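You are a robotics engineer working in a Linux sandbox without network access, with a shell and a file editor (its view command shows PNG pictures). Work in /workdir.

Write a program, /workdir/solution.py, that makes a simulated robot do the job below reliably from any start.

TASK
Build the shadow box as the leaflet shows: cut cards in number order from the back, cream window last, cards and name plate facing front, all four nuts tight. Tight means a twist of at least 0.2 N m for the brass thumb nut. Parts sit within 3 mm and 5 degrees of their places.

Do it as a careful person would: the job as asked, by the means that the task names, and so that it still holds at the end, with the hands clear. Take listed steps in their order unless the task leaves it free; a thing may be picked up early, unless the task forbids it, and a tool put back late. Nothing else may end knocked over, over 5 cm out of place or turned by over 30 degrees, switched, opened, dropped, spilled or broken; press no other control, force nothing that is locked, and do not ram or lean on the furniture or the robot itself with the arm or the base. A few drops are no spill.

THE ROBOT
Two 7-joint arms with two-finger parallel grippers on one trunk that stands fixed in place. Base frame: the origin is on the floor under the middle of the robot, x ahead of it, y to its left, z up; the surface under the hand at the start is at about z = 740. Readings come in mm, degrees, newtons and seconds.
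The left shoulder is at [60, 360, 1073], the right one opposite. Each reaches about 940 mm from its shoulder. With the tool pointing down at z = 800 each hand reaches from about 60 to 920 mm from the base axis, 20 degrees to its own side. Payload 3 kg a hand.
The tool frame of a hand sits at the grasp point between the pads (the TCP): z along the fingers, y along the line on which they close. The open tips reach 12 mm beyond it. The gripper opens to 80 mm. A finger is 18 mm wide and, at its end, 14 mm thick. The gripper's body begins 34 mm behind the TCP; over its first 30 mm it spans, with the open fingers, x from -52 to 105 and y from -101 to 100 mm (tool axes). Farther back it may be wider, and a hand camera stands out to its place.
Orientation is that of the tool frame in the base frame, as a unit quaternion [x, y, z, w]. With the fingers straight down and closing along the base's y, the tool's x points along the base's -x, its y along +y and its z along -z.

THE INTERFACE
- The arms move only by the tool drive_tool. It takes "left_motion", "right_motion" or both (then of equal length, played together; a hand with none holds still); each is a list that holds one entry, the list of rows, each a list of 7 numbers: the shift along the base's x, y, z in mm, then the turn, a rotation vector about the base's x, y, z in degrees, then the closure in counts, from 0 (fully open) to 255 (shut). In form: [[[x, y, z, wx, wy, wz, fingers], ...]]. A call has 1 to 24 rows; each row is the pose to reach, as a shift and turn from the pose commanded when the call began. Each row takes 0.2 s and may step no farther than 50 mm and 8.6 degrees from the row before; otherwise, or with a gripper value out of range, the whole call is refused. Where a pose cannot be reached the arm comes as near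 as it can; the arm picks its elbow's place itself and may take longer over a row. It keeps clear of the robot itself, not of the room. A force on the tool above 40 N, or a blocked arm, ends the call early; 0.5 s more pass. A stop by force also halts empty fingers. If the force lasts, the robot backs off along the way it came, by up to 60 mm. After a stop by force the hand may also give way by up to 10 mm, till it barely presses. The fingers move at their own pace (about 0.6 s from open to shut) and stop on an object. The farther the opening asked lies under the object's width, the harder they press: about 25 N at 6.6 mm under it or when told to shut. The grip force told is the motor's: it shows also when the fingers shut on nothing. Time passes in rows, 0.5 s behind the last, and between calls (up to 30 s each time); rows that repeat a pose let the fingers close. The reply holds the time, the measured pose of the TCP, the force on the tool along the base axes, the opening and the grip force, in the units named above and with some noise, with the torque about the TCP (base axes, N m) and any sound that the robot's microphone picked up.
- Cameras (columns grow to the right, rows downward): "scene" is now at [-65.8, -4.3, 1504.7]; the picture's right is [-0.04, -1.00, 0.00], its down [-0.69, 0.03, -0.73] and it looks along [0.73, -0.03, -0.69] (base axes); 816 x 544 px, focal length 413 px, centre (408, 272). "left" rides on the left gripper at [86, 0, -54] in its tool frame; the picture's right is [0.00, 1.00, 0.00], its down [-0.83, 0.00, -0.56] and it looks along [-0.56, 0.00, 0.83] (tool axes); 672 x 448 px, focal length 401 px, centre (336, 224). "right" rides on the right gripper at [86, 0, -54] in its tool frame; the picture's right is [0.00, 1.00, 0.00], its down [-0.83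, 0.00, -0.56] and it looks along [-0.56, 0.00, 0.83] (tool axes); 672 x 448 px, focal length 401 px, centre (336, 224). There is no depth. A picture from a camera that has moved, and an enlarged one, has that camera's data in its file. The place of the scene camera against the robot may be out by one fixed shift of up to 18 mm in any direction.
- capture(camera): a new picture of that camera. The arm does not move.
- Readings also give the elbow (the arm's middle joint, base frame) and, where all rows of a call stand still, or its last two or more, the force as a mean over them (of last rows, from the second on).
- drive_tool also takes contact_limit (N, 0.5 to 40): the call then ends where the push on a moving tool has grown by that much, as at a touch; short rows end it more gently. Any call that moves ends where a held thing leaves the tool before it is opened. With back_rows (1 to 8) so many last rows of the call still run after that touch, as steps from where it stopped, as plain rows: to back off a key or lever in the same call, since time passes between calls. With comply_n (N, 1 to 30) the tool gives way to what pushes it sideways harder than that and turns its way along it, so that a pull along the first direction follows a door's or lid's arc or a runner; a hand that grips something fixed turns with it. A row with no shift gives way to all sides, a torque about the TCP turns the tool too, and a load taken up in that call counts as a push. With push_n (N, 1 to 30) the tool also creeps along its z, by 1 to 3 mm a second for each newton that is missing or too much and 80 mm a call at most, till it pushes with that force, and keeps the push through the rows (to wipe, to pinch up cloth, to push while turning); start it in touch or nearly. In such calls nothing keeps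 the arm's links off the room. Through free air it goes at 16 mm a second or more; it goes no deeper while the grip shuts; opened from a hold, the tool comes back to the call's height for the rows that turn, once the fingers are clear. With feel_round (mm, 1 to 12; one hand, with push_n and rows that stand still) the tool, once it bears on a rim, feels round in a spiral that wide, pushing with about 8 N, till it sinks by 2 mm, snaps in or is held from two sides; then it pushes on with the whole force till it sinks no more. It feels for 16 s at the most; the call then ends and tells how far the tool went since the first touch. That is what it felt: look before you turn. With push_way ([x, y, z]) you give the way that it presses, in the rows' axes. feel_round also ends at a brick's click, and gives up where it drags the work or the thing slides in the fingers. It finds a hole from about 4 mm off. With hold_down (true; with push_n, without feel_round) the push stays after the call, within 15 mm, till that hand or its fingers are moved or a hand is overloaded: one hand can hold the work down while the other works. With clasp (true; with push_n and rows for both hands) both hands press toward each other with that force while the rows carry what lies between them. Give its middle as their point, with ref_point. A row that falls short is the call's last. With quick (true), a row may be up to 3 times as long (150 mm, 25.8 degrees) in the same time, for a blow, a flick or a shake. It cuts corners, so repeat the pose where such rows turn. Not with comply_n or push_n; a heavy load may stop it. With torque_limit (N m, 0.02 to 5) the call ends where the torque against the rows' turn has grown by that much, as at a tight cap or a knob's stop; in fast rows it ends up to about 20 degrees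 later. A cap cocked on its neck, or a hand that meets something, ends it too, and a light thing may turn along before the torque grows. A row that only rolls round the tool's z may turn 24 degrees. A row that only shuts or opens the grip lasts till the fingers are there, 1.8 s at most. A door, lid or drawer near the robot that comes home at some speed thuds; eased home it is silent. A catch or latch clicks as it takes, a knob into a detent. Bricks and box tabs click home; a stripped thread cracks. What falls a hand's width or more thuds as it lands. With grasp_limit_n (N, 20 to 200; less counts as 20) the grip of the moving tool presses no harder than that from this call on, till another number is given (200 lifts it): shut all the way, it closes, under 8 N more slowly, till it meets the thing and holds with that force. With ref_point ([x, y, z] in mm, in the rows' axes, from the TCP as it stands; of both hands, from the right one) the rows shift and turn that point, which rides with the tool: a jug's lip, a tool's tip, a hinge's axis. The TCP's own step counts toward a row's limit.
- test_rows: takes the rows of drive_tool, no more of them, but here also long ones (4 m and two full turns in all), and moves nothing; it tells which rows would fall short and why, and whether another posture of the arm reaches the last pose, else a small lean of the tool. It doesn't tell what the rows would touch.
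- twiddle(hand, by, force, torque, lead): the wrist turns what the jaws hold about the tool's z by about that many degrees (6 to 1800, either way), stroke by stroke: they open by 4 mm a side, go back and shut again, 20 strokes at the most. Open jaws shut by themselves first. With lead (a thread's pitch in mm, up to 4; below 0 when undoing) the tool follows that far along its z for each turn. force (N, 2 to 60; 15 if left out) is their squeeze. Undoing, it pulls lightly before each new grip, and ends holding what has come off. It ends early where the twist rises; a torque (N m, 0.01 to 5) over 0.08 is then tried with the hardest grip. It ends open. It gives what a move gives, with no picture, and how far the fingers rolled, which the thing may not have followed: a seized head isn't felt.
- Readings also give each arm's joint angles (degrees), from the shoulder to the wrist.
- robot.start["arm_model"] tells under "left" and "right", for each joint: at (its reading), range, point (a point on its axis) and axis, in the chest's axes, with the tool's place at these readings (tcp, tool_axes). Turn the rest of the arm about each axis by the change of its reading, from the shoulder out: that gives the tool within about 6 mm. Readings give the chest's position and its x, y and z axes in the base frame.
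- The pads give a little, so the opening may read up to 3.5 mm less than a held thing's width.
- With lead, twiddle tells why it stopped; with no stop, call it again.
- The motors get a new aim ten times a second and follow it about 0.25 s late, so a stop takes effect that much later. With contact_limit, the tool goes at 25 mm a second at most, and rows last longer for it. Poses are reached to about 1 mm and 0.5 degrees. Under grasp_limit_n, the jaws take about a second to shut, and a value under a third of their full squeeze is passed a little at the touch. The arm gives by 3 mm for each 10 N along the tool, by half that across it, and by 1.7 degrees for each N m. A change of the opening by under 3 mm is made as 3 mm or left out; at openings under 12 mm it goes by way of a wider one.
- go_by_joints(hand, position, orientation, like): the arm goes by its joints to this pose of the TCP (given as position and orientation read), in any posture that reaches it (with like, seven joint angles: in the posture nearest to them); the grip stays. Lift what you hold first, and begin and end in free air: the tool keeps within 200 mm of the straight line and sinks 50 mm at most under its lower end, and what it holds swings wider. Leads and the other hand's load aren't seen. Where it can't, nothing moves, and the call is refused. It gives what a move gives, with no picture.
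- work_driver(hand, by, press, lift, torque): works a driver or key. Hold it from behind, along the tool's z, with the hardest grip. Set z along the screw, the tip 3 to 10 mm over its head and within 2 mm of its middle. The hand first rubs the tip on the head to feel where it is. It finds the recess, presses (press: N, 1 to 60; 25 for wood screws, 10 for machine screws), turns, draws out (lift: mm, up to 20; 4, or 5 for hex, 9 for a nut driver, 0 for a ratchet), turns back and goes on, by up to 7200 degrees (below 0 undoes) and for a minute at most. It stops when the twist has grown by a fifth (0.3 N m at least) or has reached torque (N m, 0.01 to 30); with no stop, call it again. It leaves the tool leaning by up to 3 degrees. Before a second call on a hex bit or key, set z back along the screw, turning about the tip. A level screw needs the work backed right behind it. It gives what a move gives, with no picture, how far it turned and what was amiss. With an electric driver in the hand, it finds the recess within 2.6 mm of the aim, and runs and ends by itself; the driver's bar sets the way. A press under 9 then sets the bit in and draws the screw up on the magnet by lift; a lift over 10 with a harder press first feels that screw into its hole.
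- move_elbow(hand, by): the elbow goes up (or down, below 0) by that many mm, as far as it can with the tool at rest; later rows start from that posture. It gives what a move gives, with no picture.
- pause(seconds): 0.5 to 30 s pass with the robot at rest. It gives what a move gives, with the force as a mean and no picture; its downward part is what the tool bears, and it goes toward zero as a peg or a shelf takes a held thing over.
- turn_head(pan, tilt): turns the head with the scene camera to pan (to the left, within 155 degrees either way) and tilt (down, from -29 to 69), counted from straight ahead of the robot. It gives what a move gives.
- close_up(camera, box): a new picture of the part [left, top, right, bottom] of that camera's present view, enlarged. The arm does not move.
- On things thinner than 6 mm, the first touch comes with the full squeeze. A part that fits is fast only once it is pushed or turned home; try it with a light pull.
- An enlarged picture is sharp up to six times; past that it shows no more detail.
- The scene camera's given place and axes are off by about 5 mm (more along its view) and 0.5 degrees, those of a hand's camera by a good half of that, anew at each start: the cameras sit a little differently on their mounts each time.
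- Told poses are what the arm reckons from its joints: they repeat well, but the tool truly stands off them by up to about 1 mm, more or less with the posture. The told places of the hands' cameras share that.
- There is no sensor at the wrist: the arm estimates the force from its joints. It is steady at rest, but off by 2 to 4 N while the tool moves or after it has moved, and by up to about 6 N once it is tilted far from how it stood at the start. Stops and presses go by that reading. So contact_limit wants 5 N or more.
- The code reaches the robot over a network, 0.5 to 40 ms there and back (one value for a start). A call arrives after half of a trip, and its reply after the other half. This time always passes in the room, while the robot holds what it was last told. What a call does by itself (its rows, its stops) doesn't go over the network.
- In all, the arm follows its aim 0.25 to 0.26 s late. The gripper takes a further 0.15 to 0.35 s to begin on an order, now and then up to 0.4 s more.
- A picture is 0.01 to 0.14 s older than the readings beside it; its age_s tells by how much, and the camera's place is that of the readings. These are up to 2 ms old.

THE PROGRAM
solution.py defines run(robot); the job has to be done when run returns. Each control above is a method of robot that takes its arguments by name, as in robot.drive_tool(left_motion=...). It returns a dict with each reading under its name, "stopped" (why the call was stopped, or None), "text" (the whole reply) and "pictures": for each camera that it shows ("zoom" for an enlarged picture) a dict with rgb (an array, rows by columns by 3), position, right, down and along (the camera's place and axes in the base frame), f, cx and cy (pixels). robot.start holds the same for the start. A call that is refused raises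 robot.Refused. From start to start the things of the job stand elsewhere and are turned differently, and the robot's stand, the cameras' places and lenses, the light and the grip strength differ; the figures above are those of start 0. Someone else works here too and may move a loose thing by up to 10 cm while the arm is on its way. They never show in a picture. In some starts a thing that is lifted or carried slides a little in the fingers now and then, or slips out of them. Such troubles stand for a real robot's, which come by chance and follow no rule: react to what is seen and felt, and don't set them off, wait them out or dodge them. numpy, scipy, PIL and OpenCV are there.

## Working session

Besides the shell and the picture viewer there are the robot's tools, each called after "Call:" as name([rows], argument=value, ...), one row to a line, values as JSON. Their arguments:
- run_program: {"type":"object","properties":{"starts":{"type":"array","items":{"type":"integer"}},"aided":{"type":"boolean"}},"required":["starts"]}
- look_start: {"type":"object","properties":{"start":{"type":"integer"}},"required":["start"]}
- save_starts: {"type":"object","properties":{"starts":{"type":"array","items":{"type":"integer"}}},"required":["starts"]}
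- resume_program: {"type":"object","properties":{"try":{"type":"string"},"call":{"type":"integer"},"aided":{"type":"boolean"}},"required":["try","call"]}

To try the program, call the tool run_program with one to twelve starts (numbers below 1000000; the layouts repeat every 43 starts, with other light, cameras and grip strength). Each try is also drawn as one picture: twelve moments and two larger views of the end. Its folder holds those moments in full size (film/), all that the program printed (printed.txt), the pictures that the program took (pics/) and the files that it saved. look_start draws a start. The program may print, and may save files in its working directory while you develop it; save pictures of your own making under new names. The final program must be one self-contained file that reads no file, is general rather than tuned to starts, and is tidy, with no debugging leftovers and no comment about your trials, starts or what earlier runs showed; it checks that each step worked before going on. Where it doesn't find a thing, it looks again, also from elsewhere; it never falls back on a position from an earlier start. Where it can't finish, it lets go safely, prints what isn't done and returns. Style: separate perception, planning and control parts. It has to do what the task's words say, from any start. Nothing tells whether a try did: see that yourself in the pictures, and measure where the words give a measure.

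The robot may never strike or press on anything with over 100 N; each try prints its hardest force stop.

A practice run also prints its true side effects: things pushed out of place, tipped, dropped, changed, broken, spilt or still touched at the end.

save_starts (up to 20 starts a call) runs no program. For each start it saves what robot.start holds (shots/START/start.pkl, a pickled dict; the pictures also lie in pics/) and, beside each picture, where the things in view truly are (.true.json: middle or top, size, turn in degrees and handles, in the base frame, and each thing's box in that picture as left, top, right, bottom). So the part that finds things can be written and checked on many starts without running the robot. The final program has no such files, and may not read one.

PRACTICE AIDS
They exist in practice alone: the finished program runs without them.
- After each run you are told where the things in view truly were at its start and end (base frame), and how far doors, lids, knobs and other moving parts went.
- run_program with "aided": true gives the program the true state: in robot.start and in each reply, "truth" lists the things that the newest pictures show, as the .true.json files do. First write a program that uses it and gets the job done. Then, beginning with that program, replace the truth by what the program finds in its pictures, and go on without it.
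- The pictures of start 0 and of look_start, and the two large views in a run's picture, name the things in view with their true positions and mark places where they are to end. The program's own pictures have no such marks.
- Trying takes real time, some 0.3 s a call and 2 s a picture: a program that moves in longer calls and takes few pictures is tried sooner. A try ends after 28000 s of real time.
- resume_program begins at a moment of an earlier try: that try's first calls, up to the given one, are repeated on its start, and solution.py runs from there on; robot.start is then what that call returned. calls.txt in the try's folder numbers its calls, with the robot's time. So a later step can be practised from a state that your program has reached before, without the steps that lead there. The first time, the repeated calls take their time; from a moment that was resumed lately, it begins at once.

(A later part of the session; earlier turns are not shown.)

Call:
run_program(starts=[4,18])

```text
start 4: the program ran to its end; ended at 1403 s after 606 calls; force stops 0; side effects: none; picture: runs/030_start4/film.png
truly, at the start (base frame, mm): shadow box base middle [611.0, -90.0, 814.0], turned 6.0 degrees; grooved side middle [665.0, 72.0, 808.0], turned 90.0 degrees; grooved side middle [665.0, -469.0, 814.0], turned -90.0 degrees; blue cut card middle [737.0, 187.0, 807.0], turned -90.0 degrees; yellow cut card middle [572.0, 187.0, 807.0], turned -90.0 degrees; purple cut card middle [667.0, 187.0, 807.0], turned -90.0 degrees; teal cut card middle [785.0, 187.0, 807.0], turned -90.0 degrees; beige cut card middle [620.0, 187.0, 807.0], turned -90.0 degrees; brown cut card middle [714.0, 187.0, 807.0], turned -90.0 degrees; red cut card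 middle [549.0, 187.0, 807.0], turned -90.0 degrees; white cut card middle [643.0, 187.0, 807.0], turned -90.0 degrees; pink cut card middle [761.0, 187.0, 807.0], turned -90.0 degrees; green cut card middle [596.0, 187.0, 808.0], turned -90.0 degrees; cream window card middle [690.0, 187.0, 808.0], turned -90.0 degrees; clear top plate middle [713.0, -338.0, 784.0], turned -90.0 degrees; brass name plate middle [560.0, -338.0, 769.0], turned -90.0 degrees
truly, at the end (base frame, mm): shadow box base middle [479.0, -92.0, 814.0], turned -90.0 degrees; grooved side middle [487.0, -8.0, 818.0], turned 90.0 degrees; grooved side middle [487.0, -176.0, 818.0], turned -90.0 degrees; blue cut card middle [542.0, -91.0, 817.0], turned -90.0 degrees; yellow cut card middle [531.0, -92.0, 817.0], turned -90.0 degrees; purple cut card middle [520.0, -93.0, 817.0], turned -90.0 degrees; teal cut card middle [509.0, -93.0, 817.0], turned -90.0 degrees; beige cut card middle [498.0, -92.0, 817.0], turned -90.0 degrees; brown cut card middle [487.0, -92.0, 817.0], turned -90.0 degrees; red cut card middle [476.0, -93.0, 817.0], turned -90.0 degrees; white cut card middle [465.0, -92.0, 817.0], turned -90.0 degrees; pink cut card middle [454.0, -93.0, 817.0], turned -90.0 degrees; green cut card middle [443.0, -92.0, 817.0], turned -90.0 degrees; cream window card middle [432.0, -92.0, 817.0], turned -90.0 degrees; clear top plate middle [488.0, -92.0, 888.0], turned -90.0 degrees; brass name plate middle [403.0, -91.0, 766.0], turned -90.0 degrees
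2  0.01  0.33]
       right side 1.0 [-0.1  -0.01  0.16 -0.01  0.02  0.3 ]
[577 t=1211] MARK install17
[577 t=1211] ===== install18 nut 4
[580 t=1215] measure ['0579_scene', '0580_right'] sway [-0.13 -0.57 -0.53] [ 0.01 -0.14 -0.02]
       nut 4 0.91 [-0.12  0.07 -0.02  0.    0.02 -0.  ]
       tray 0.95 [ 0.01 -0.01  0.    0.    0.    0.  ]
[582 t=1218] feel limit 10 left -0.1 force [-1.9 -1.4  0.3] at [ 609.2 -410.3  772.8]
[585 t=1220] grip [(25.2, 19.8)]
[590 t=1226] track base () ['0589_scene', '0590_right'] 0.82 [487.36 -91.28   0.43] moved [-0.57 -0.28  0.02] 0.4s
[590 t=1226] measure ['0589_scene', '0590_right'] sway [ 0.12 -0.11 -0.04] [-0.09  0.16  0.39]
       nut 4 0.94 [ 0.2   0.65 -0.53 -0.26 -0.01 -0.  ]
       base 0.93 [-0.14  0.12  0.    0.    0.   -0.01]
       left side 0.98 [ 0.09 -0.01 -0.07 -0.05 -0.2  -0.01]
       right side 0.92 [ 0.23 -0.06 -0.21  0.08 -0.19  0.04]
[592 t=1229] STOPPED drive_tool stopped in row 2 (right hand): the force on the tool changed by as much as was asked; the commanded pose now lies on the row's line, as far along as the tool got
[593 t=1230] feel limit 5 left 1.8 force [-0.9  0.   2.4] at [ 425.7 -179.5  899.8]
[594 t=1292] twiddle ['fingers rolled: 1070.0', 'strokes: 7']
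[594 t=1292] twiddle (1800, 38) False force [-0.9 -1.1 -0.9] at [ 425.4 -179.   896.8] roll 103.0
[595 t=1329] twiddle ['fingers rolled: 480.0', 'strokes: 4']
[595 t=1329] twiddle (480, 38) False force [-2.1  1.3  0. ] at [ 425.1 -178.8  895.5] roll 44.6
[596 t=1356] twiddle ['fingers rolled: 360.0', 'strokes: 3']
[596 t=1356] twiddle (360, 38) False force [-1.6 -1.  -1. ] at [ 424.6 -178.8  894.3] roll 45.3
[597 t=1394] twiddle ['fingers rolled: 360.0', 'strokes: 5']
[597 t=1394] twiddle (360, 38) False force [-0.6  0.9  0.1] at [ 425.6 -178.7  893.8] roll 5.0
no stop
[603 t=1398] measure ['0602_scene', '0603_right'] sway [-0.08 -0.31 -0.01] [-0.34  0.35  0.62]
       nut 4 0.92 [-0.52 -0.02  0.05 -0.08 -0.15 -0.01]
       base 0.91 [-0.18 -0.35  0.    0.    0.   -0.19]
       left side 0.94 [ 0.07 -0.38  0.11  0.03  0.08 -0.27]
       right side 0.87 [ 0.48  0.39  0.23 -0.01  0.1  -0.25]
[603 t=1398] MARK install18
[603 t=1398] ===== return_rack
[604 t=1398] track rack (9, 3) ['0604_scene'] 0.77 [666.16 187.15   0.04] moved [ 3.68 -0.46  0.03] 0.1s
[604 t=1398] MARK return_rack
[604 t=1398] ===== inspect
[606 t=1403] track base (9, 3) ['0606_scene'] 0.88 [486.02 -91.43   0.15] moved [-1.02  0.09 -0.08] 0.2s
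[606 t=1403] MARK inspect

start 18: the program ran to its end; ended at 944 s after 539 calls; force stops 0; side effects: shadow nut1 is still touched; picture: runs/030_start18/film.png
truly, at the start (base frame, mm): shadow box base middle [747.0, 12.0, 814.0], turned -162.0 degrees; grooved side middle [815.0, 172.0, 808.0], turned 90.0 degrees; grooved side middle [815.0, -369.0, 814.0], turned -90.0 degrees; blue cut card middle [887.0, 287.0, 807.0], turned -90.0 degrees; yellow cut card middle [722.0, 287.0, 807.0], turned -90.0 degrees; purple cut card middle [817.0, 287.0, 807.0], turned -90.0 degrees; teal cut card middle [935.0, 287.0, 807.0], turned -90.0 degrees; beige cut card middle [770.0, 287.0, 807.0], turned -90.0 degrees; brown cut card middle [864.0, 287.0, 807.0], turned -90.0 degrees; red cut card middle [699.0, 287.0, 807.0], turned -90.0 degrees; white cut card middle [793.0, 287.0, 807.0], turned -90.0 degrees; pink cut card middle [911.0, 287.0, 807.0], turned -90.0 degrees; green cut card middle [746.0, 287.0, 808.0], turned -90.0 degrees; cream window card middle [840.0, 287.0, 808.0], turned -90.0 degrees; clear top plate middle [863.0, -238.0, 784.0], turned -90.0 degrees; brass name plate middle [710.0, -238.0, 769.0], turned -90.0 degrees
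truly, at the end (base frame, mm): shadow box base middle [501.0, 0.0, 824.0], turned -92.0 degrees; grooved side middle [511.0, 84.0, 819.0], turned 88.0 degrees; grooved side middle [506.0, -83.0, 835.0], turned -92.0 degrees; blue cut card middle [564.0, -2.0, 827.0], turned -92.0 degrees; yellow cut card middle [553.0, -1.0, 827.0], turned -92.0 degrees; purple cut card middle [542.0, -1.0, 827.0], turned -92.0 degrees; teal cut card middle [531.0, 0.0, 827.0], turned -92.0 degrees; beige cut card middle [519.0, -1.0, 827.0], turned -92.0 degrees; brown cut card middle [509.0, 0.0, 827.0], turned -92.0 degrees; red cut card middle [498.0, 0.0, 827.0], turned -92.0 degrees; white cut card middle [487.0, 0.0, 827.0], turned -92.0 degrees; pink cut card middle [475.0, 1.0, 827.0], turned -92.0 degrees; green cut card middle [465.0, 3.0, 827.0], turned -92.0 degrees; cream window card middle [454.0, 3.0, 827.0], turned -92.0 degrees; clear top plate middle [509.0, 7.0, 899.0], turned -92.0 degrees; brass name plate middle [425.0, -2.0, 775.0], turned -92.0 degrees
n row 1 (right hand): the force on the tool changed by as much as was asked; the commanded pose now lies on the row's line, as far along as the tool got
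[498 t=829] STOPPED drive_tool stopped in row 1 (right hand): the force on the tool changed by as much as was asked; the commanded pose now lies on the row's line, as far along as the tool got
[499 t=830] STOPPED drive_tool stopped in row 1 (right hand): the force on the tool changed by as much as was asked; the commanded pose now lies on the row's line, as far along as the tool got
[499 t=830] feel limit 5 left 1.9 force [ 1.  -0.6  1.7] at [565.6 -77.2 900. ]
[500 t=894] twiddle ['fingers rolled: 1060.0', 'strokes: 7']
[500 t=894] twiddle (1800, 38) False force [ 1.4 -0.7 -0.4] at [565.7 -75.8 896.1] roll 100.1
[501 t=916] STOPPED twiddle the twist at the wrist rose to the torque asked for
[501 t=916] twiddle ['fingers rolled: 22.0', 'strokes: 2', 'stopped: the twist at the wrist rose to the torque asked for']
[501 t=916] twiddle (480, 38) True force [ 1.1 -0.1  0.8] at [565.7 -76.2 896.2] roll -39.6
[507 t=920] measure ['0506_scene', '0507_right'] sway [0.11 0.14 0.17] [ 0.03 -0.08  0.33]
       nut 2 0.9 [-0.47 -0.    3.08 -0.01  0.01  0.01]
       base 0.96 [-0.13 -0.32  0.    0.    0.   -0.19]
       left side 0.88 [-0.09 -0.35  0.09 -0.01  0.06 -0.16]
       right side 0.96 [ 0.42  0.28  0.04 -0.   -0.01 -0.16]
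Trying again: the nut 2 is not home.
[507 t=920] SETBACK the nut 2 is not home
[513 t=923] measure ['0512_scene', '0513_right'] sway [0.11 0.06 0.01] [ 0.01 -0.01  0.33]
       nut 2 0.96 [ 0.15 -0.16  0.03 -0.02  0.01  0.01]
       base 0.96 [ 0.02 -0.27  0.    0.    0.    0.03]
[515 t=926] feel limit 10 left 0.1 force [ 0.6 -1.3  2.4] at [565.8 -76.7 896.7]
[518 t=929] grip [(25.0, 25.7)]
Trying again: the right hand fell short.
[521 t=933] SETBACK the right hand fell short
Trying again: the right hand fell short.
[525 t=936] SETBACK the right hand fell short
Trying again: the right hand fell short.
[529 t=939] SETBACK the right hand fell short
[535 t=942] track base () ['0534_scene', '0535_right'] 0.46 [503.35   9.38   0.04] moved [0. 0. 0.] 0.4s
[536 t=942] track base (9, 3) ['0536_scene'] 0.39 [503.35   9.38   0.04] moved [0. 0. 0.] 0.2s
[537 t=942] track base (9, 3) ['0537_scene'] 0.39 [503.35   9.38   0.04] moved [0. 0. 0.] 0.2s
[538 t=942] track base (120, 40) ['0538_scene'] 0.66 [511.07   4.71   1.91] moved [ 7.72 -4.68  1.88] 1.3s
[538 t=942] GAVE UP the base had to be searched for
```

```bash
cd /workdir; grep -E "=====|SETBACK|Trying|twiddle|no stop|feel_round|search_nut|GAVE|calibrate|grip" runs/030_start4/printed.txt | cut -c1-200 | grep -v "=====" | head -80
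```

```text
[28 t=50] calibrate 0.7546487603305785 12.3s
[28 t=50] search_nut nut 1 0.92 [-103.99   65.91   18.29    0.03    0.08   -0.  ]
[28 t=50] search_nut nut 2 0.92 [-103.99   19.93   18.3    -0.04    0.11   -0.  ]
[28 t=50] search_nut nut 3 0.90 [-103.93  -26.09   18.3    -0.04    0.08   -0.  ]
[35 t=80] grip [(5.8, 20.0), (5.8, 19.6)]
[46 t=95] grip [(5.8, 19.5), (5.8, 19.3)]
[60 t=118] grip [(24.1, 20.2)]
[83 t=147] grip [(24.1, 20.1)]
[98 t=176] feel_round force [-1.2 -0.7 -0.5] at [ 489.2 -174.9  901.4]
Trying again: the right side does not go in.
[98 t=176] SETBACK the right side does not go in
[123 t=207] grip [(1.4, 20.2)]
[144 t=234] grip [(1.4, 19.7)]
[167 t=263] grip [(1.4, 19.9)]
[188 t=291] grip [(1.4, 20.1)]
[209 t=318] grip [(1.4, 20.1)]
Trying again: the fingers met something at the brown card 6.
[230 t=347] SETBACK the fingers met something at the brown card 6
Trying again: the fingers met something at the brown card 6.
[241 t=358] SETBACK the fingers met something at the brown card 6
Trying again: the fingers met something at the brown card 6.
[252 t=369] SETBACK the fingers met something at the brown card 6
[263 t=379] grip [(1.4, 19.7)]
[284 t=406] grip [(1.4, 20.0)]
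[305 t=433] grip [(1.4, 19.8)]
[326 t=461] grip [(1.4, 20.3)]
[347 t=489] grip [(1.4, 19.8)]
[368 t=517] grip [(1.4, 20.4)]
[390 t=549] grip [(69.1, 20.2)]
[411 t=574] grip [(22.0, 20.3)]
Trying again: the top plate is not home.
[424 t=588] SETBACK the top plate is not home
[435 t=597] grip [(22.0, 19.6)]
Trying again: the top plate is not home.
[448 t=608] SETBACK the top plate is not home
[459 t=618] grip [(22.0, 20.0)]
Trying again: the top plate is not home.
[472 t=629] SETBACK the top plate is not home
[483 t=638] grip [(22.0, 20.2)]
[492 t=654] feel_round force [-1.5  2.  -1.6] at [489.1 -91.3 892.8]
[505 t=668] grip [(24.8, 19.9)]
[514 t=739] twiddle ['fingers rolled: 1050.0', 'strokes: 7']
[514 t=739] twiddle (1800, 38) False force [-0.3  1.5  0.1] at [549.9  -4.4 895.9] roll 96.9
[515 t=777] twiddle ['fingers rolled: 480.0', 'strokes: 4']
[515 t=777] twiddle (480, 38) False force [ 1.2 -0.1 -1.3] at [549.   -3.6 895.6] roll 32.5
[516 t=806] twiddle ['fingers rolled: 360.0', 'strokes: 4']
[516 t=806] twiddle (360, 38) False force [-0.7 -0.1  0.5] at [549.6  -3.5 894.7] roll 32.2
[517 t=836] twiddle ['fingers rolled: 360.0', 'strokes: 4']
[517 t=836] twiddle (360, 38) False force [-0.2  0.1 -1. ] at [549.6  -3.7 894.4] roll 34.9
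no stop
[531 t=850] grip [(25.2, 20.3)]
[541 t=921] twiddle ['fingers rolled: 1070.0', 'strokes: 7']
[541 t=921] twiddle (1800, 38) False force [-1.4 -0.4 -0.6] at [ 549.6 -177.8  897.9] roll 100.2
[542 t=958] twiddle ['fingers rolled: 480.0', 'strokes: 4']
[542 t=958] twiddle (480, 38) False force [-0.5 -0.6 -0.2] at [ 550.1 -177.9  896.6] roll 42.6
[543 t=986] twiddle ['fingers rolled: 360.0', 'strokes: 3']
[543 t=986] twiddle (360, 38) False force [ 0.3 -0.5 -1.3] at [ 550.  -177.7  895.9] roll 44.0
[544 t=1021] STOPPED twiddle the twist at the wrist rose to the torque asked for
[544 t=1021] twiddle ['fingers rolled: 278.0', 'strokes: 4', 'stopped: the twist at the wrist rose to the torque asked for']
[544 t=1021] twiddle (360, 38) True force [-0.9 -1.  -0.4] at [ 549.9 -177.6  894.2] roll -81.0
[558 t=1034] grip [(25.2, 20.1)]
[568 t=1106] twiddle ['fingers rolled: 1040.0', 'strokes: 7']
[568 t=1106] twiddle (1800, 38) False force [-1.2  0.7 -0.1] at [426.2  -4.5 897.3] roll 97.2
[569 t=1144] twiddle ['fingers rolled: 480.0', 'strokes: 4']
[569 t=1144] twiddle (480, 38) False force [-0.7 -0.7  0.7] at [425.7  -4.  895.7] roll 39.0
[570 t=1171] twiddle ['fingers rolled: 360.0', 'strokes: 3']
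[570 t=1171] twiddle (360, 38) False force [-0.8 -0.6 -0.2] at [425.7  -4.2 894.9] roll 38.7
[571 t=1207] STOPPED twiddle the twist at the wrist rose to the torque asked for
[571 t=1207] twiddle ['fingers rolled: 305.0', 'strokes: 4', 'stopped: the twist at the wrist rose to the torque asked for']
[571 t=1207] twiddle (360, 38) True force [-1.6 -1.  -0.2] at [424.8  -4.5 894. ] roll -58.4
[585 t=1220] grip [(25.2, 19.8)]
[594 t=1292] twiddle ['fingers rolled: 1070.0', 'strokes: 7']
[594 t=1292] twiddle (1800, 38) False force [-0.9 -1.1 -0.9] at [ 425.4 -179.   896.8] roll 103.0
[595 t=1329] twiddle ['fingers rolled: 480.0', 'strokes: 4']
[595 t=1329] twiddle (480, 38) False force [-2.1  1.3  0. ] at [ 425.1 -178.8  895.5] roll 44.6
[596 t=1356] twiddle ['fingers rolled: 360.0', 'strokes: 3']
[596 t=1356] twiddle (360, 38) False force [-1.6 -1.  -1. ] at [ 424.6 -178.8  894.3] roll 45.3
[597 t=1394] twiddle ['fingers rolled: 360.0', 'strokes: 5']
[597 t=1394] twiddle (360, 38) False force [-0.6  0.9  0.1] at [ 425.6 -178.7  893.8] roll 5.0
no stop
```

```bash
cd /workdir; grep -E "=====|SETBACK|Trying|twiddle|no stop|feel_round|search_nut|GAVE|calibrate|track rack" runs/030_start18/printed.txt | cut -c1-200 | head -90
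```

```text
[0 t=0] ===== survey
[28 t=51] calibrate 0.8759761139182362 10.5s
[28 t=51] search_nut nut 2 0.89 [-104.1    19.79   18.27    0.02    0.16    0.  ]
[28 t=51] search_nut nut 4 0.90 [-103.94  -72.29   18.33    0.03    0.1     0.  ]
[28 t=51] ===== bring_base
[52 t=102] ===== install0 left side
[75 t=133] ===== install1 right side
[98 t=166] ===== install2 blue card 1
[101 t=174] track rack () ['0101_left'] 0.91 [816.36 286.22  -0.01] moved [-0.27 -0.3   0.01] 0.2s
[108 t=189] track rack (9, 3) ['0108_scene'] 0.64 [722.02 287.22  -1.72] moved [ 0.3  0.8 -2.6] 0.2s
[129 t=218] ===== install3 yellow card 2
[150 t=246] ===== install4 purple card 3
[171 t=274] ===== install5 teal card 4
[192 t=302] ===== install6 beige card 5
[213 t=330] ===== install7 brown card 6
[235 t=360] ===== install8 red card 7
[256 t=387] ===== install9 white card 8
[277 t=415] ===== install10 pink card 9
[298 t=444] ===== install11 green card 10
[319 t=472] ===== install12 cream window
[340 t=501] ===== install13 name plate
[362 t=531] ===== install14 top plate
Trying again: the top plate is not home.
[383 t=556] SETBACK the top plate is not home
Trying again: the top plate is not home.
[407 t=577] SETBACK the top plate is not home
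Trying again: the top plate is not home.
[431 t=598] SETBACK the top plate is not home
[455 t=619] ===== install15 nut 1
[472 t=702] twiddle ['fingers rolled: 1070.0', 'strokes: 7']
[472 t=702] twiddle (1800, 38) False force [ 2.1 -1.7  0.1] at [565.1  97.4 895.7] roll 117.2
[473 t=742] twiddle ['fingers rolled: 480.0', 'strokes: 4']
[473 t=742] twiddle (480, 38) False force [ 1.2 -1.5  0. ] at [564.9  97.2 893.6] roll 63.7
[474 t=770] twiddle ['fingers rolled: 360.0', 'strokes: 3']
[474 t=770] twiddle (360, 38) False force [ 1.  -0.9  1. ] at [565.   97.7 892.1] roll 63.7
[475 t=804] STOPPED twiddle the twist at the wrist rose to the torque asked for
[475 t=804] twiddle ['fingers rolled: 180.0', 'strokes: 4', 'stopped: the twist at the wrist rose to the torque asked for']
[475 t=804] twiddle (360, 38) True force [ 0.5 -1.3 -0.2] at [565.3  97.6 891.7] roll 32.5
[481 t=809] ===== install16 nut 2
[500 t=894] twiddle ['fingers rolled: 1060.0', 'strokes: 7']
[500 t=894] twiddle (1800, 38) False force [ 1.4 -0.7 -0.4] at [565.7 -75.8 896.1] roll 100.1
[501 t=916] STOPPED twiddle the twist at the wrist rose to the torque asked for
[501 t=916] twiddle ['fingers rolled: 22.0', 'strokes: 2', 'stopped: the twist at the wrist rose to the torque asked for']
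[501 t=916] twiddle (480, 38) True force [ 1.1 -0.1  0.8] at [565.7 -76.2 896.2] roll -39.6
Trying again: the nut 2 is not home.
[507 t=920] SETBACK the nut 2 is not home
Trying again: the right hand fell short.
[521 t=933] SETBACK the right hand fell short
Trying again: the right hand fell short.
[525 t=936] SETBACK the right hand fell short
Trying again: the right hand fell short.
[529 t=939] SETBACK the right hand fell short
[538 t=942] GAVE UP the base had to be searched for
```

View /workdir/runs/030_start4/film.png

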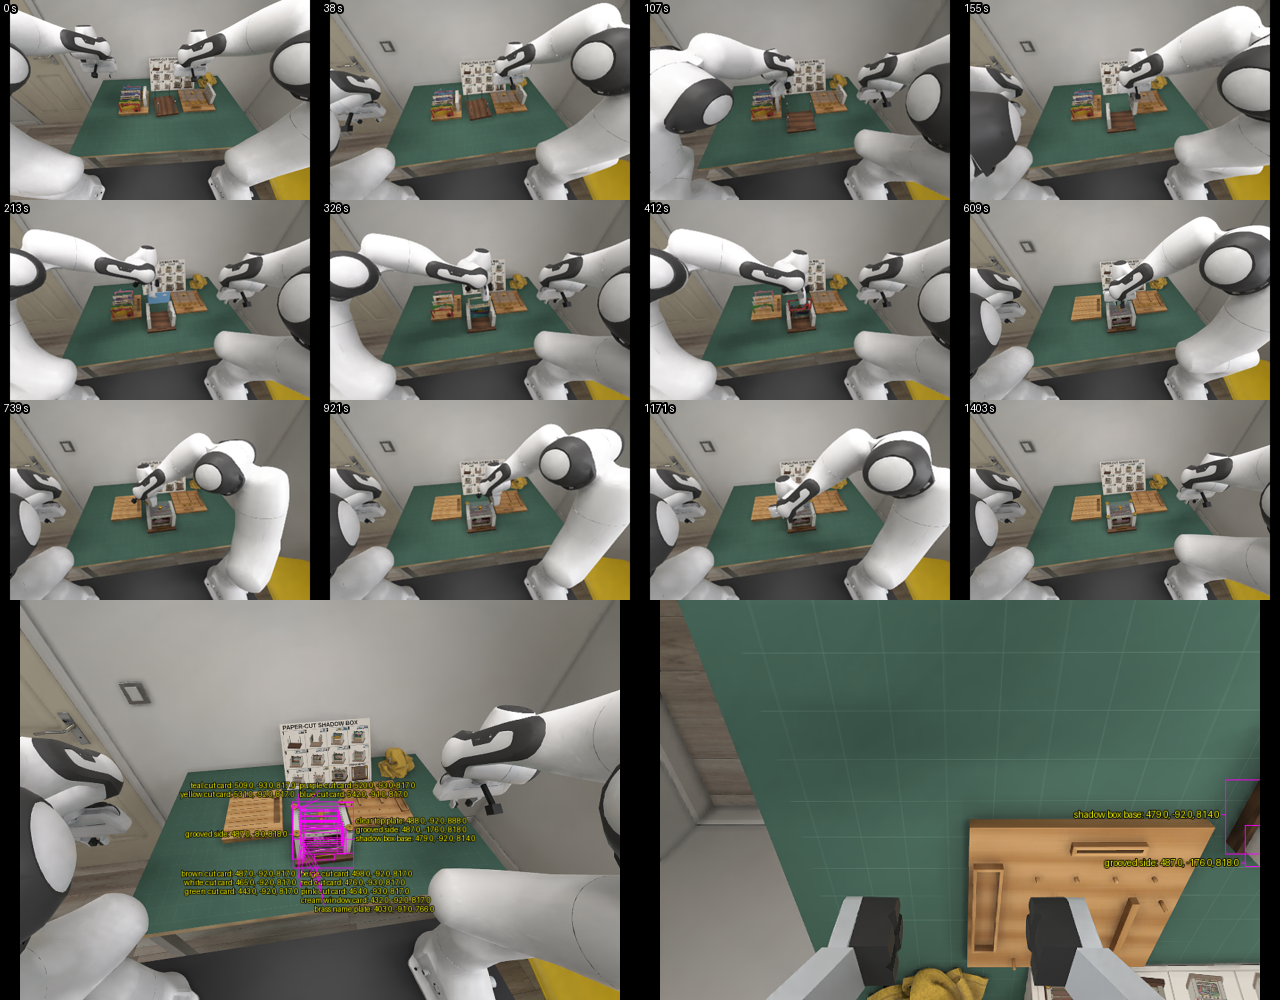

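```bash
cd /workdir; for s in 4 18; do ls -l --time-style=full-iso runs/030_start$s/ | awk '{print $7,$9}' | sort | sed -n '1,4p;$p'; ls -l --time-style=full-iso runs/030_start$s/v | awk '{print $7,$9}' | sort | sed -n '2p;$p'; done; nproc; uptime; sed -n '/install1 right/,/install2 /p' runs/030_start4/printed.txt | cut -c1-170; sed -n '/install7 /,/MARK install7/p' runs/030_start4/printed.txt | cut -c1-170 | head -50
```

```text
 
00:00:00.000000000 calls.txt
00:00:00.000000000 film.png
04:06:37.659764301 solution.py
04:54:09.780489827 film
04:06:44.660922354 0007_scene.pkl
04:53:44.605544812 0606_scene.pkl
 
00:00:00.000000000 calls.txt
00:00:00.000000000 film.png
04:06:37.067356386 solution.py
04:37:55.132454204 film
04:06:44.286682696 0007_scene.pkl
04:36:15.563421750 0538_scene.pkl
2
 07:23:00 up  7:16,  0 users,  load average: 0.00, 0.00, 0.00
[74 t=135] ===== install1 right side
[78 t=142] measure ['0077_scene', '0078_right'] sway [-0.01 -0.46  0.09] [ 0.14 -0.07 -0.09]
       right side 0.98 [ 0.66  0.1  -0.13 -0.01 -0.05  0.  ]
       tray 0.97 [-0.75 -0.13  0.    0.    0.    0.01]
[80 t=145] feel limit 10 left -0.1 force [-0.7 -1.1 -0.7] at [ 664.6 -468.5  862.1]
[83 t=147] grip [(24.1, 20.1)]
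[88 t=153] track base () ['0087_scene', '0088_right'] 0.96 [487.9  -90.74  -0.32] moved [ 0.24 -1.06 -0.02] 0.2s
[88 t=153] measure ['0087_scene', '0088_right'] sway [ 0.03 -0.33  0.29] [-0.02 -0.46 -0.08]
       right side 1.0 [ 0.73 -0.01 -0.5  -0.01 -0.19 -0.05]
       base 0.86 [ 0.07 -0.08  0.    0.    0.    0.16]
       left side 0.99 [ 0.03  0.21 -0.19  0.12 -0.04 -0.11]
[90 t=156] STOPPED drive_tool stopped in row 3 (right hand): the force on the tool changed by as much as was asked; the commanded pose now lies on the row's line, as far 
[91 t=157] STOPPED drive_tool stopped in row 2 (right hand): the force on the tool changed by as much as was asked; the commanded pose now lies on the row's line, as far 
[92 t=158] STOPPED drive_tool stopped in row 2 (right hand): the force on the tool changed by as much as was asked; the commanded pose now lies on the row's line, as far 
[93 t=159] feel limit 7 left 0.4 force [-0.4 -0.5 -2.5] at [ 489.  -175.   988.9]
[94 t=160] STOPPED drive_tool stopped in row 3 (right hand): the force on the tool changed by as much as was asked; the commanded pose now lies on the row's line, as far 
[95 t=162] STOPPED drive_tool stopped in row 2 (right hand): the force on the tool changed by as much as was asked; the commanded pose now lies on the row's line, as far 
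[96 t=163] STOPPED drive_tool stopped in row 3 (right hand): the force on the tool changed by as much as was asked; the commanded pose now lies on the row's line, as far 
[97 t=164] STOPPED drive_tool stopped in row 3 (right hand): the force on the tool changed by as much as was asked; the commanded pose now lies on the row's line, as far 
[97 t=164] feel limit 10 left 114.3 force [-0.9 -1.1 -2.3] at [ 489.  -175.2  980.8]
[98 t=176] feel_round force [-1.2 -0.7 -0.5] at [ 489.2 -174.9  901.4]
Trying again: the right side does not go in.
[98 t=176] SETBACK the right side does not go in
[104 t=180] track base () ['0103_scene', '0104_right'] 0.95 [488.41 -90.89   0.04] moved [ 0.44 -0.07  0.21] 0.2s
[104 t=180] measure ['0103_scene', '0104_right'] sway [ 0.17 -0.44  0.12] [ 0.1  -0.4  -0.03]
       right side 1.0 [ 1.78 -0.06 -1.32  0.02 -0.76  0.08]
       base 0.91 [-0.05  0.39  0.    0.    0.   -0.09]
       left side 0.99 [-0.11 -0.13  0.03 -0.11 -0.01  0.08]
[106 t=183] feel limit 7 left 0.5 force [-1.3 -0.6 -1.5] at [ 489.5 -174.4  990.3]
[107 t=184] STOPPED drive_tool stopped in row 3 (right hand): the force on the tool changed by as much as was asked; the commanded pose now lies on the row's line, as far
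[108 t=185] STOPPED drive_tool stopped in row 3 (right hand): the force on the tool changed by as much as was asked; the commanded pose now lies on the row's line, as far
[109 t=191] feel limit 10 left 0.8 force [-1.6 -0.3 -3.1] at [ 489.  -174.5  868.6]
[114 t=194] measure ['0113_scene', '0114_right'] sway [ 0.02 -0.63 -0.22] [ 0.09 -0.36  0.3 ]
       right side 0.98 [-0.15 -0.04 -0.12  0.03  0.08  0.25]
       base 0.96 [-0.21  0.05  0.    0.    0.    0.  ]
       left side 0.99 [-0.25 -0.    0.15 -0.    0.02  0.  ]
       right side 0.98 [-0.15 -0.04 -0.12  0.03  0.08  0.25]
[114 t=194] MARK install1
[114 t=194] ===== install2 blue card 1
[222 t=336] ===== install7 brown card 6
[225 t=340] measure ['0224_scene', '0225_left'] sway [ 0.09 -0.04  0.59] [0.42 0.03 0.78]
       brown card 6 0.83 [ 1.61  0.63 -0.28 -0.03 -3.45 -0.02]
       rack 0.68 [-1.13  0.18  0.    0.    0.    0.07]
       cream window 0.97 [ 0.09  0.47 -0.36  0.    1.3   0.01]
[227 t=344] STOPPED drive_tool stopped in row 5 (left hand): the force on the tool changed by as much as was asked; the commanded pose now lies on the row's line, as far 
[228 t=345] STOPPED drive_tool stopped in row 3 (left hand): the force on the tool changed by as much as was asked; the commanded pose now lies on the row's line, as far 
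[229 t=346] STOPPED drive_tool stopped in row 3 (left hand): the force on the tool changed by as much as was asked; the commanded pose now lies on the row's line, as far 
[230 t=347] STOPPED drive_tool stopped in row 3 (left hand): the force on the tool changed by as much as was asked; the commanded pose now lies on the row's line, as far 
[230 t=347] feel limit 10 left 11.1 force [ 0.7 -0.6  1.5] at [716.5 239.5 875.3]
Trying again: the fingers met something at the brown card 6.
[230 t=347] SETBACK the fingers met something at the brown card 6
[236 t=351] measure ['0235_scene', '0236_left'] sway [-0.05  0.04  0.93] [-0.73  0.14  0.64]
       brown card 6 0.79 [-1.59  0.04  0.18 -0.03  0.27 -0.21]
       rack 0.73 [-1.26  0.35  0.    0.    0.    0.05]
       cream window 0.97 [-0.9   0.17 -0.03  0.01  0.09 -0.03]
[238 t=355] STOPPED drive_tool stopped in row 5 (left hand): the force on the tool changed by as much as was asked; the commanded pose now lies on the row's line, as far 
[239 t=356] STOPPED drive_tool stopped in row 3 (left hand): the force on the tool changed by as much as was asked; the commanded pose now lies on the row's line, as far 
[240 t=357] STOPPED drive_tool stopped in row 3 (left hand): the force on the tool changed by as much as was asked; the commanded pose now lies on the row's line, as far 
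[241 t=358] STOPPED drive_tool stopped in row 3 (left hand): the force on the tool changed by as much as was asked; the commanded pose now lies on the row's line, as far 
[241 t=358] feel limit 10 left 11.1 force [ 2.1 -0.3  0.8] at [716.1 239.5 875.4]
Trying again: the fingers met something at the brown card 6.
[241 t=358] SETBACK the fingers met something at the brown card 6
[247 t=362] measure ['0246_scene', '0247_left'] sway [-0.13  0.33  0.98] [-1.19 -0.34  0.54]
       brown card 6 0.81 [-1.18 -0.41  0.33 -0.03  0.08  0.  ]
       rack 0.74 [-2.57  0.04  0.    0.    0.   -0.05]
       cream window 1.0 [-1.23 -0.07 -0.06 -0.02  0.23 -0.07]
[249 t=365] STOPPED drive_tool stopped in row 5 (left hand): the force on the tool changed by as much as was asked; the commanded pose now lies on the row's line, as far 
[250 t=366] STOPPED drive_tool stopped in row 3 (left hand): the force on the tool changed by as much as was asked; the commanded pose now lies on the row's line, as far 
[251 t=368] STOPPED drive_tool stopped in row 3 (left hand): the force on the tool changed by as much as was asked; the commanded pose now lies on the row's line, as far 
[252 t=369] STOPPED drive_tool stopped in row 3 (left hand): the force on the tool changed by as much as was asked; the commanded pose now lies on the row's line, as far 
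[252 t=369] feel limit 10 left 10.7 force [ 2.1 -0.5  2.2] at [715.1 239.  875.3]
Trying again: the fingers met something at the brown card 6.
[252 t=369] SETBACK the fingers met something at the brown card 6
[258 t=373] measure ['0257_scene', '0258_left'] sway [-0.08  0.08  0.55] [-1.34 -0.41  0.98]
       brown card 6 0.85 [-2.43 -0.1  -0.21 -0.01  0.66 -0.07]
       rack 0.71 [-1.95  0.44  0.    0.    0.   -0.02]
       cream window 0.83 [-2.8  -0.06 -0.05 -0.02 -4.14  0.06]
[260 t=376] feel limit 10 left -0.5 force [ 1.4 -1.   0.2] at [709.6 238.6 863.8]
[263 t=379] grip [(1.4, 19.7)]
[268 t=385] track base () ['0267_scene', '0268_left'] 0.94 [488.92 -89.8   -0.02] moved [-0.28 -0.09 -0.01] 0.3s
[268 t=385] measure ['0267_scene', '0268_left'] sway [-0.36 -0.49  0.26] [-0.31  0.04  0.15]
       brown card 6 0.94 [ 0.08  0.81  0.51  0.12 -0.11  0.02]
       base 0.93 [-0.    0.12  0.    0.    0.    0.04]
       left side 0.96 [ 0.3   0.08  0.09 -0.02 -0.04  0.01]
       right side 0.98 [-0.08 -0.04  0.09  0.03 -0.02 -0.05]
[270 t=389] feel limit 7 left -0.3 force [ 1.5 -1.4  0.5] at [487.8 -38.7 970.6]
[271 t=393] feel limit 10 left 0.2 force [ 2.8 -0.6  2.5] at [488.2 -38.6 874.1]
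[276 t=397] measure ['0275_scene', '0276_left'] sway [-0.21 -0.42  0.19] [-0.02 -0.43  0.29]
       brown card 6 0.96 [ 0.09 -0.13 -0.62  0.03  0.    0.24]
```

```bash
cd /workdir; sed -n '/install14 /,/MARK install14/p' runs/030_start4/printed.txt | cut -c1-170 | grep -v "side 0\|side 1\|  base\|  tray"; echo; sed -n '/install14 /,/MARK install16/p' runs/030_start18/printed.txt | cut -c1-150 | grep -v "side 0\|side 1\|  base\|  tray\|track"
```

```text
[403 t=564] ===== install14 top plate
[406 t=568] measure ['0405_scene', '0406_right'] sway [ 0.08 -0.58 -0.34] [ 0.04  0.21 -0.29]
       top plate 0.91 [-0.28  0.21 -0.07 -0.04  0.17 -0.02]
[408 t=572] feel limit 10 left 0.4 force [ 0.6 -0.9  1.2] at [ 713.1 -337.7  795.1]
[411 t=574] grip [(22.0, 20.3)]
[416 t=580] track base () ['0415_scene', '0416_right'] 0.86 [488.12 -90.69  -0.01] moved [-0.33 -0.25 -0.04] 0.4s
[416 t=580] measure ['0415_scene', '0416_right'] sway [ 0.18 -0.27  0.16] [ 0.48 -0.16  0.1 ]
       top plate 0.84 [-0.52  0.34 -5.72  0.    0.14 -0.24]
[418 t=583] feel limit 7 left 0.2 force [-0.9 -0.7 -1.9] at [488.6 -90.8 914.2]
[419 t=584] feel limit 10 left 0.4 force [-1.1 -0.5 -2.5] at [488.8 -90.8 904.4]
[424 t=588] measure ['0423_scene', '0424_right'] sway [-0.12 -0.49 -0.09] [ 0.19 -0.3   0.1 ]
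       top plate 0.87 [ 0.05 -0.17 -4.96 -0.13 -0.11  0.02]
Trying again: the top plate is not home.
[424 t=588] SETBACK the top plate is not home
[430 t=591] measure ['0429_scene', '0430_right'] sway [ 0.21 -0.26  0.16] [ 0.44 -0.1  -0.21]
       top plate 0.87 [-0.06 -0.16  0.07  0.06  0.08  0.01]
[432 t=594] feel limit 10 left -0.0 force [-1.6 -1.  -0.4] at [487.9 -90.6 893.4]
[435 t=597] grip [(22.0, 19.6)]
[440 t=601] track base () ['0439_scene', '0440_right'] 0.87 [488.49 -90.64  -0.01] moved [ 0.33 -0.08 -0.04] 0.4s
[440 t=601] measure ['0439_scene', '0440_right'] sway [ 0.2  -0.35  0.41] [ 0.39 -0.17  0.12]
       top plate 0.94 [ 0.24  0.23  4.63 -0.15 -0.24 -0.05]
[442 t=604] feel limit 7 left -0.2 force [ 0.1 -1.7 -2.5] at [488.3 -91.2 903.5]
[443 t=605] feel limit 10 left 0.0 force [-0.9 -0.6 -2.4] at [488.4 -90.6 893.7]
[448 t=608] measure ['0447_scene', '0448_right'] sway [-0.11 -0.37 -0.19] [ 0.16 -0.29  0.2 ]
       top plate 0.87 [ 0.13 -0.2  -4.92 -0.13 -0.12  0.05]
Trying again: the top plate is not home.
[448 t=608] SETBACK the top plate is not home
[454 t=612] measure ['0453_scene', '0454_right'] sway [ 0.31 -0.14  0.04] [ 0.5   0.08 -0.19]
       top plate 0.87 [-0.25 -0.08  0.1   0.1   0.11 -0.  ]
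[456 t=615] feel limit 10 left 0.4 force [-1.2 -0.6 -0.3] at [487.3 -90.8 893.9]
[459 t=618] grip [(22.0, 20.0)]
[464 t=622] track base () ['0463_scene', '0464_right'] 0.87 [488.47 -90.5   -0.  ] moved [ 0.4  -0.02 -0.04] 0.4s
[464 t=622] measure ['0463_scene', '0464_right'] sway [ 0.15 -0.29 -0.04] [ 0.35 -0.01  0.18]
       top plate 0.98 [ 1.29  0.13  4.02 -0.12  0.12 -0.18]
[466 t=625] feel limit 7 left 0.0 force [-3.2 -1.5 -2.1] at [486.9 -90.6 904.3]
[467 t=626] feel limit 10 left 0.0 force [-1.4 -1.1 -2.6] at [486.6 -90.4 894.3]
[472 t=629] measure ['0471_scene', '0472_right'] sway [-0.01 -0.34 -0.06] [ 0.31 -0.04  0.2 ]
       top plate 0.86 [-0.21 -0.39 -5.1   0.12 -0.05 -0.02]
Trying again: the top plate is not home.
[472 t=629] SETBACK the top plate is not home
[478 t=632] measure ['0477_scene', '0478_right'] sway [ 0.21 -0.24  0.23] [ 0.5  -0.06 -0.09]
       top plate 0.84 [-0.19 -0.14  0.13 -0.19  0.01  0.06]
[480 t=635] feel limit 10 left -0.0 force [-0.8 -0.1  0.3] at [488.1 -90.3 893.3]
[483 t=638] grip [(22.0, 20.2)]
[488 t=642] track base () ['0487_scene', '0488_right'] 0.88 [488.5  -90.59  -0.01] moved [ 0.48 -0.03 -0.04] 0.4s
[488 t=642] measure ['0487_scene', '0488_right'] sway [ 0.17 -0.34  0.31] [ 0.35 -0.17  0.13]
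       top plate 0.87 [-0.93  0.15  4.89 -0.1   0.53 -0.07]
[490 t=645] feel limit 7 left 0.1 force [-3.5 -1.5 -1.4] at [489.3 -90.3 903.5]
[491 t=646] feel limit 10 left 2.9 force [-2.6 -2.6  2.8] at [489.4 -90.3 896.3]
[492 t=654] STOPPED drive_tool stopped in row 2 (right hand): it sank and bears again, or is held from two sides; the commanded pose is now the measured one
[492 t=654] feel_round force [-1.5  2.  -1.6] at [489.1 -91.3 892.8]
[497 t=657] measure ['0496_scene', '0497_right'] sway [ 0.08 -0.26  0.33] [ 0.52 -0.08  0.07]
       top plate 0.92 [ 0.29 -0.47  0.07 -0.03  0.01 -0.03]
[497 t=657] MARK install14

[362 t=531] ===== install14 top plate
[365 t=536] measure ['0364_scene', '0365_right'] sway [-0.08  0.17 -0.57] [-0.07  1.3   0.03]
       top plate 0.93 [-0.89  0.09  0.11  0.05 -0.06 -0.09]
[367 t=539] feel limit 10 left 0.0 force [ 2.3 -1.8  1.6] at [ 863.3 -237.3  794.7]
[370 t=542] grip [(21.8, 26.3)]
[375 t=548] measure ['0374_scene', '0375_right'] sway [ 0.17  0.19 -0.28] [-0.    0.09 -0.04]
       top plate 0.87 [ 0.25 -0.07 -1.83 -0.12 -0.28  0.17]
[377 t=552] feel limit 7 left -0.6 force [ 1.7 -2.3  0.2] at [503.4  10.2 909.5]
[378 t=553] feel limit 10 left 0.9 force [ 0.1 -0.5  4. ] at [503.6  10.4 901. ]
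[383 t=556] measure ['0382_scene', '0383_right'] sway [0.19 0.28 0.12] [-0.06 -0.32 -0.08]
       top plate 0.77 [ 0.2   0.04 -4.9  -0.15  0.01 -0.06]
Trying again: the top plate is not home.
[383 t=556] SETBACK the top plate is not home
[389 t=559] measure ['0388_scene', '0389_right'] sway [0.2  0.16 0.02] [ 0.12  0.22 -0.21]
       top plate 0.86 [-0.19 -0.02  0.33 -0.06  0.02 -0.05]
[391 t=562] feel limit 10 left 0.1 force [ 0.7 -0.5  0.4] at [503.5  10.1 893.8]
[394 t=565] grip [(22.0, 26.2)]
[399 t=569] measure ['0398_scene', '0399_right'] sway [0.   0.37 0.36] [ 0.04 -0.01 -0.06]
       top plate 0.89 [-0.34 -0.16  2.23 -0.   -1.43  0.97]
[401 t=572] feel limit 7 left 0.0 force [ 1.2 -1.4 -0.9] at [504.4  10.2 906.1]
[402 t=574] feel limit 10 left -0.1 force [ 0.2 -0.4 -0.2] at [504.6  10.5 896. ]
[407 t=577] measure ['0406_scene', '0407_right'] sway [ 0.08  0.3  -0.25] [-0.02  0.12 -0.05]
       top plate 0.88 [ 0.1   0.1  -4.89 -0.2   0.01 -0.14]
Trying again: the top plate is not home.
[407 t=577] SETBACK the top plate is not home
[413 t=580] measure ['0412_scene', '0413_right'] sway [0.13 0.13 0.2 ] [ 0.17 -0.02 -0.1 ]
       top plate 0.86 [ 0.08 -0.22  0.04 -0.    0.01  0.01]
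[415 t=583] feel limit 10 left -0.2 force [ 1.3 -0.8  1.3] at [503.8  10.6 893.3]
[418 t=586] grip [(22.0, 25.9)]
[423 t=590] measure ['0422_scene', '0423_right'] sway [0.06 0.26 0.19] [-0.01  0.04 -0.11]
       top plate 0.94 [-0.64 -0.05  4.3   0.01  0.46  0.08]
[425 t=594] feel limit 7 left -0.3 force [ 0.7 -0.3 -1.4] at [504.   10.5 903.7]
[426 t=594] feel limit 10 left -0.1 force [ 0.9 -0.2 -1.1] at [504.   10.4 893.9]
[431 t=598] measure ['0430_scene', '0431_right'] sway [ 0.3   0.29 -0.32] [ 0.26  0.13 -0.08]
       top plate 0.86 [ 0.11 -0.11 -4.83 -0.07  0.04 -0.06]
Trying again: the top plate is not home.
[431 t=598] SETBACK the top plate is not home
[437 t=601] measure ['0436_scene', '0437_right'] sway [0.12 0.11 0.27] [ 0.08 -0.11 -0.02]
       top plate 0.88 [ 0.03 -0.08  0.07 -0.12 -0.04  0.  ]
[439 t=604] feel limit 10 left -0.3 force [ 0.4 -1.7  2.5] at [503.3   9.9 893.2]
[442 t=607] grip [(22.0, 25.8)]
[447 t=611] measure ['0446_scene', '0447_right'] sway [ 0.17  0.27 -0.03] [-0.01  0.1   0.03]
       top plate 0.9 [-0.05 -0.22  0.97 -0.08 -0.59 -0.01]
[449 t=614] feel limit 7 left -0.1 force [ 0.7 -1.8 -1.1] at [503.7   9.8 907.2]
[450 t=615] feel limit 10 left -0.1 force [-0.6 -1.  -1.7] at [504.    9.8 897.2]
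[455 t=619] measure ['0454_scene', '0455_right'] sway [0.11 0.35 0.09] [-0.03 -0.05 -0.08]
       top plate 0.83 [ 0.25 -0.28 -2.04 -0.23  0.02  0.17]
[455 t=619] MARK install14
[455 t=619] ===== install15 nut 1
[458 t=624] measure ['0457_scene', '0458_right'] sway [-0.19  0.03 -0.41] [-0.25 -0.01 -0.66]
       nut 1 0.94 [-0.17  0.67  0.01  0.    0.04  0.  ]
[460 t=627] feel limit 10 left 0.9 force [ 1.1 -0.3  0.2] at [ 759.1 -171.7  773.6]
[463 t=630] grip [(24.8, 26.3)]
[468 t=636] measure ['0467_scene', '0468_right'] sway [0.18 0.14 0.01] [ 0.1   0.04 -0.34]
       nut 1 1.0 [-0.07  0.62 -1.25  0.4   0.09  0.  ]
[470 t=638] STOPPED drive_tool stopped in row 2 (right hand): the force on the tool changed by as much as was asked; the commanded pose now lies on th
[471 t=639] feel limit 5 left 1.7 force [0.8 1.3 5.4] at [565.6  96.7 900.5]
[472 t=702] twiddle ['fingers rolled: 1070.0', 'strokes: 7']
[472 t=702] twiddle (1800, 38) False force [ 2.1 -1.7  0.1] at [565.1  97.4 895.7] roll 117.2
[473 t=742] twiddle ['fingers rolled: 480.0', 'strokes: 4']
[473 t=742] twiddle (480, 38) False force [ 1.2 -1.5  0. ] at [564.9  97.2 893.6] roll 63.7
[474 t=770] twiddle ['fingers rolled: 360.0', 'strokes: 3']
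[474 t=770] twiddle (360, 38) False force [ 1.  -0.9  1. ] at [565.   97.7 892.1] roll 63.7
[475 t=804] STOPPED twiddle the twist at the wrist rose to the torque asked for
[475 t=804] twiddle ['fingers rolled: 180.0', 'strokes: 4', 'stopped: the twist at the wrist rose to the torque asked for']
[475 t=804] twiddle (360, 38) True force [ 0.5 -1.3 -0.2] at [565.3  97.6 891.7] roll 32.5
[481 t=809] measure ['0480_scene', '0481_right'] sway [ 0.22  0.12 -0.11] [ 0.13 -0.41  0.12]
       nut 1 0.99 [-0.21  0.35  0.27 -0.07  0.01  0.01]
[481 t=809] MARK install15
[481 t=809] ===== install16 nut 2
[484 t=813] measure ['0483_scene', '0484_right'] sway [-0.15  0.07 -0.52] [-0.34 -0.   -0.39]
       nut 2 0.94 [0.58 0.13 0.01 0.02 0.02 0.  ]
[486 t=816] feel limit 10 left 0.2 force [1.7 0.2 1.8] at [ 759.6 -217.6  773. ]
[489 t=819] grip [(25.2, 26.4)]
[494 t=824] measure ['0493_scene', '0494_right'] sway [0.08 0.11 0.18] [0.11 0.02 0.09]
       nut 2 1.0 [-0.03  0.35 -0.61 -0.02  0.05  0.  ]
[496 t=827] STOPPED drive_tool stopped in row 2 (right hand): the force on the tool changed by as much as was asked; the commanded pose now lies on th
[497 t=828] STOPPED drive_tool stopped in row 1 (right hand): the force on the tool changed by as much as was asked; the commanded pose now lies on th
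[498 t=829] STOPPED drive_tool stopped in row 1 (right hand): the force on the tool changed by as much as was asked; the commanded pose now lies on th
[499 t=830] STOPPED drive_tool stopped in row 1 (right hand): the force on the tool changed by as much as was asked; the commanded pose now lies on th
[499 t=830] feel limit 5 left 1.9 force [ 1.  -0.6  1.7] at [565.6 -77.2 900. ]
[500 t=894] twiddle ['fingers rolled: 1060.0', 'strokes: 7']
[500 t=894] twiddle (1800, 38) False force [ 1.4 -0.7 -0.4] at [565.7 -75.8 896.1] roll 100.1
[501 t=916] STOPPED twiddle the twist at the wrist rose to the torque asked for
[501 t=916] twiddle ['fingers rolled: 22.0', 'strokes: 2', 'stopped: the twist at the wrist rose to the torque asked for']
[501 t=916] twiddle (480, 38) True force [ 1.1 -0.1  0.8] at [565.7 -76.2 896.2] roll -39.6
[507 t=920] measure ['0506_scene', '0507_right'] sway [0.11 0.14 0.17] [ 0.03 -0.08  0.33]
       nut 2 0.9 [-0.47 -0.    3.08 -0.01  0.01  0.01]
Trying again: the nut 2 is not home.
[507 t=920] SETBACK the nut 2 is not home
[513 t=923] measure ['0512_scene', '0513_right'] sway [0.11 0.06 0.01] [ 0.01 -0.01  0.33]
       nut 2 0.96 [ 0.15 -0.16  0.03 -0.02  0.01  0.01]
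[515 t=926] feel limit 10 left 0.1 force [ 0.6 -1.3  2.4] at [565.8 -76.7 896.7]
[518 t=929] grip [(25.0, 25.7)]
Trying again: the right hand fell short.
[521 t=933] SETBACK the right hand fell short
Trying again: the right hand fell short.
[525 t=936] SETBACK the right hand fell short
Trying again: the right hand fell short.
[529 t=939] SETBACK the right hand fell short
[538 t=942] GAVE UP the base had to be searched for
```

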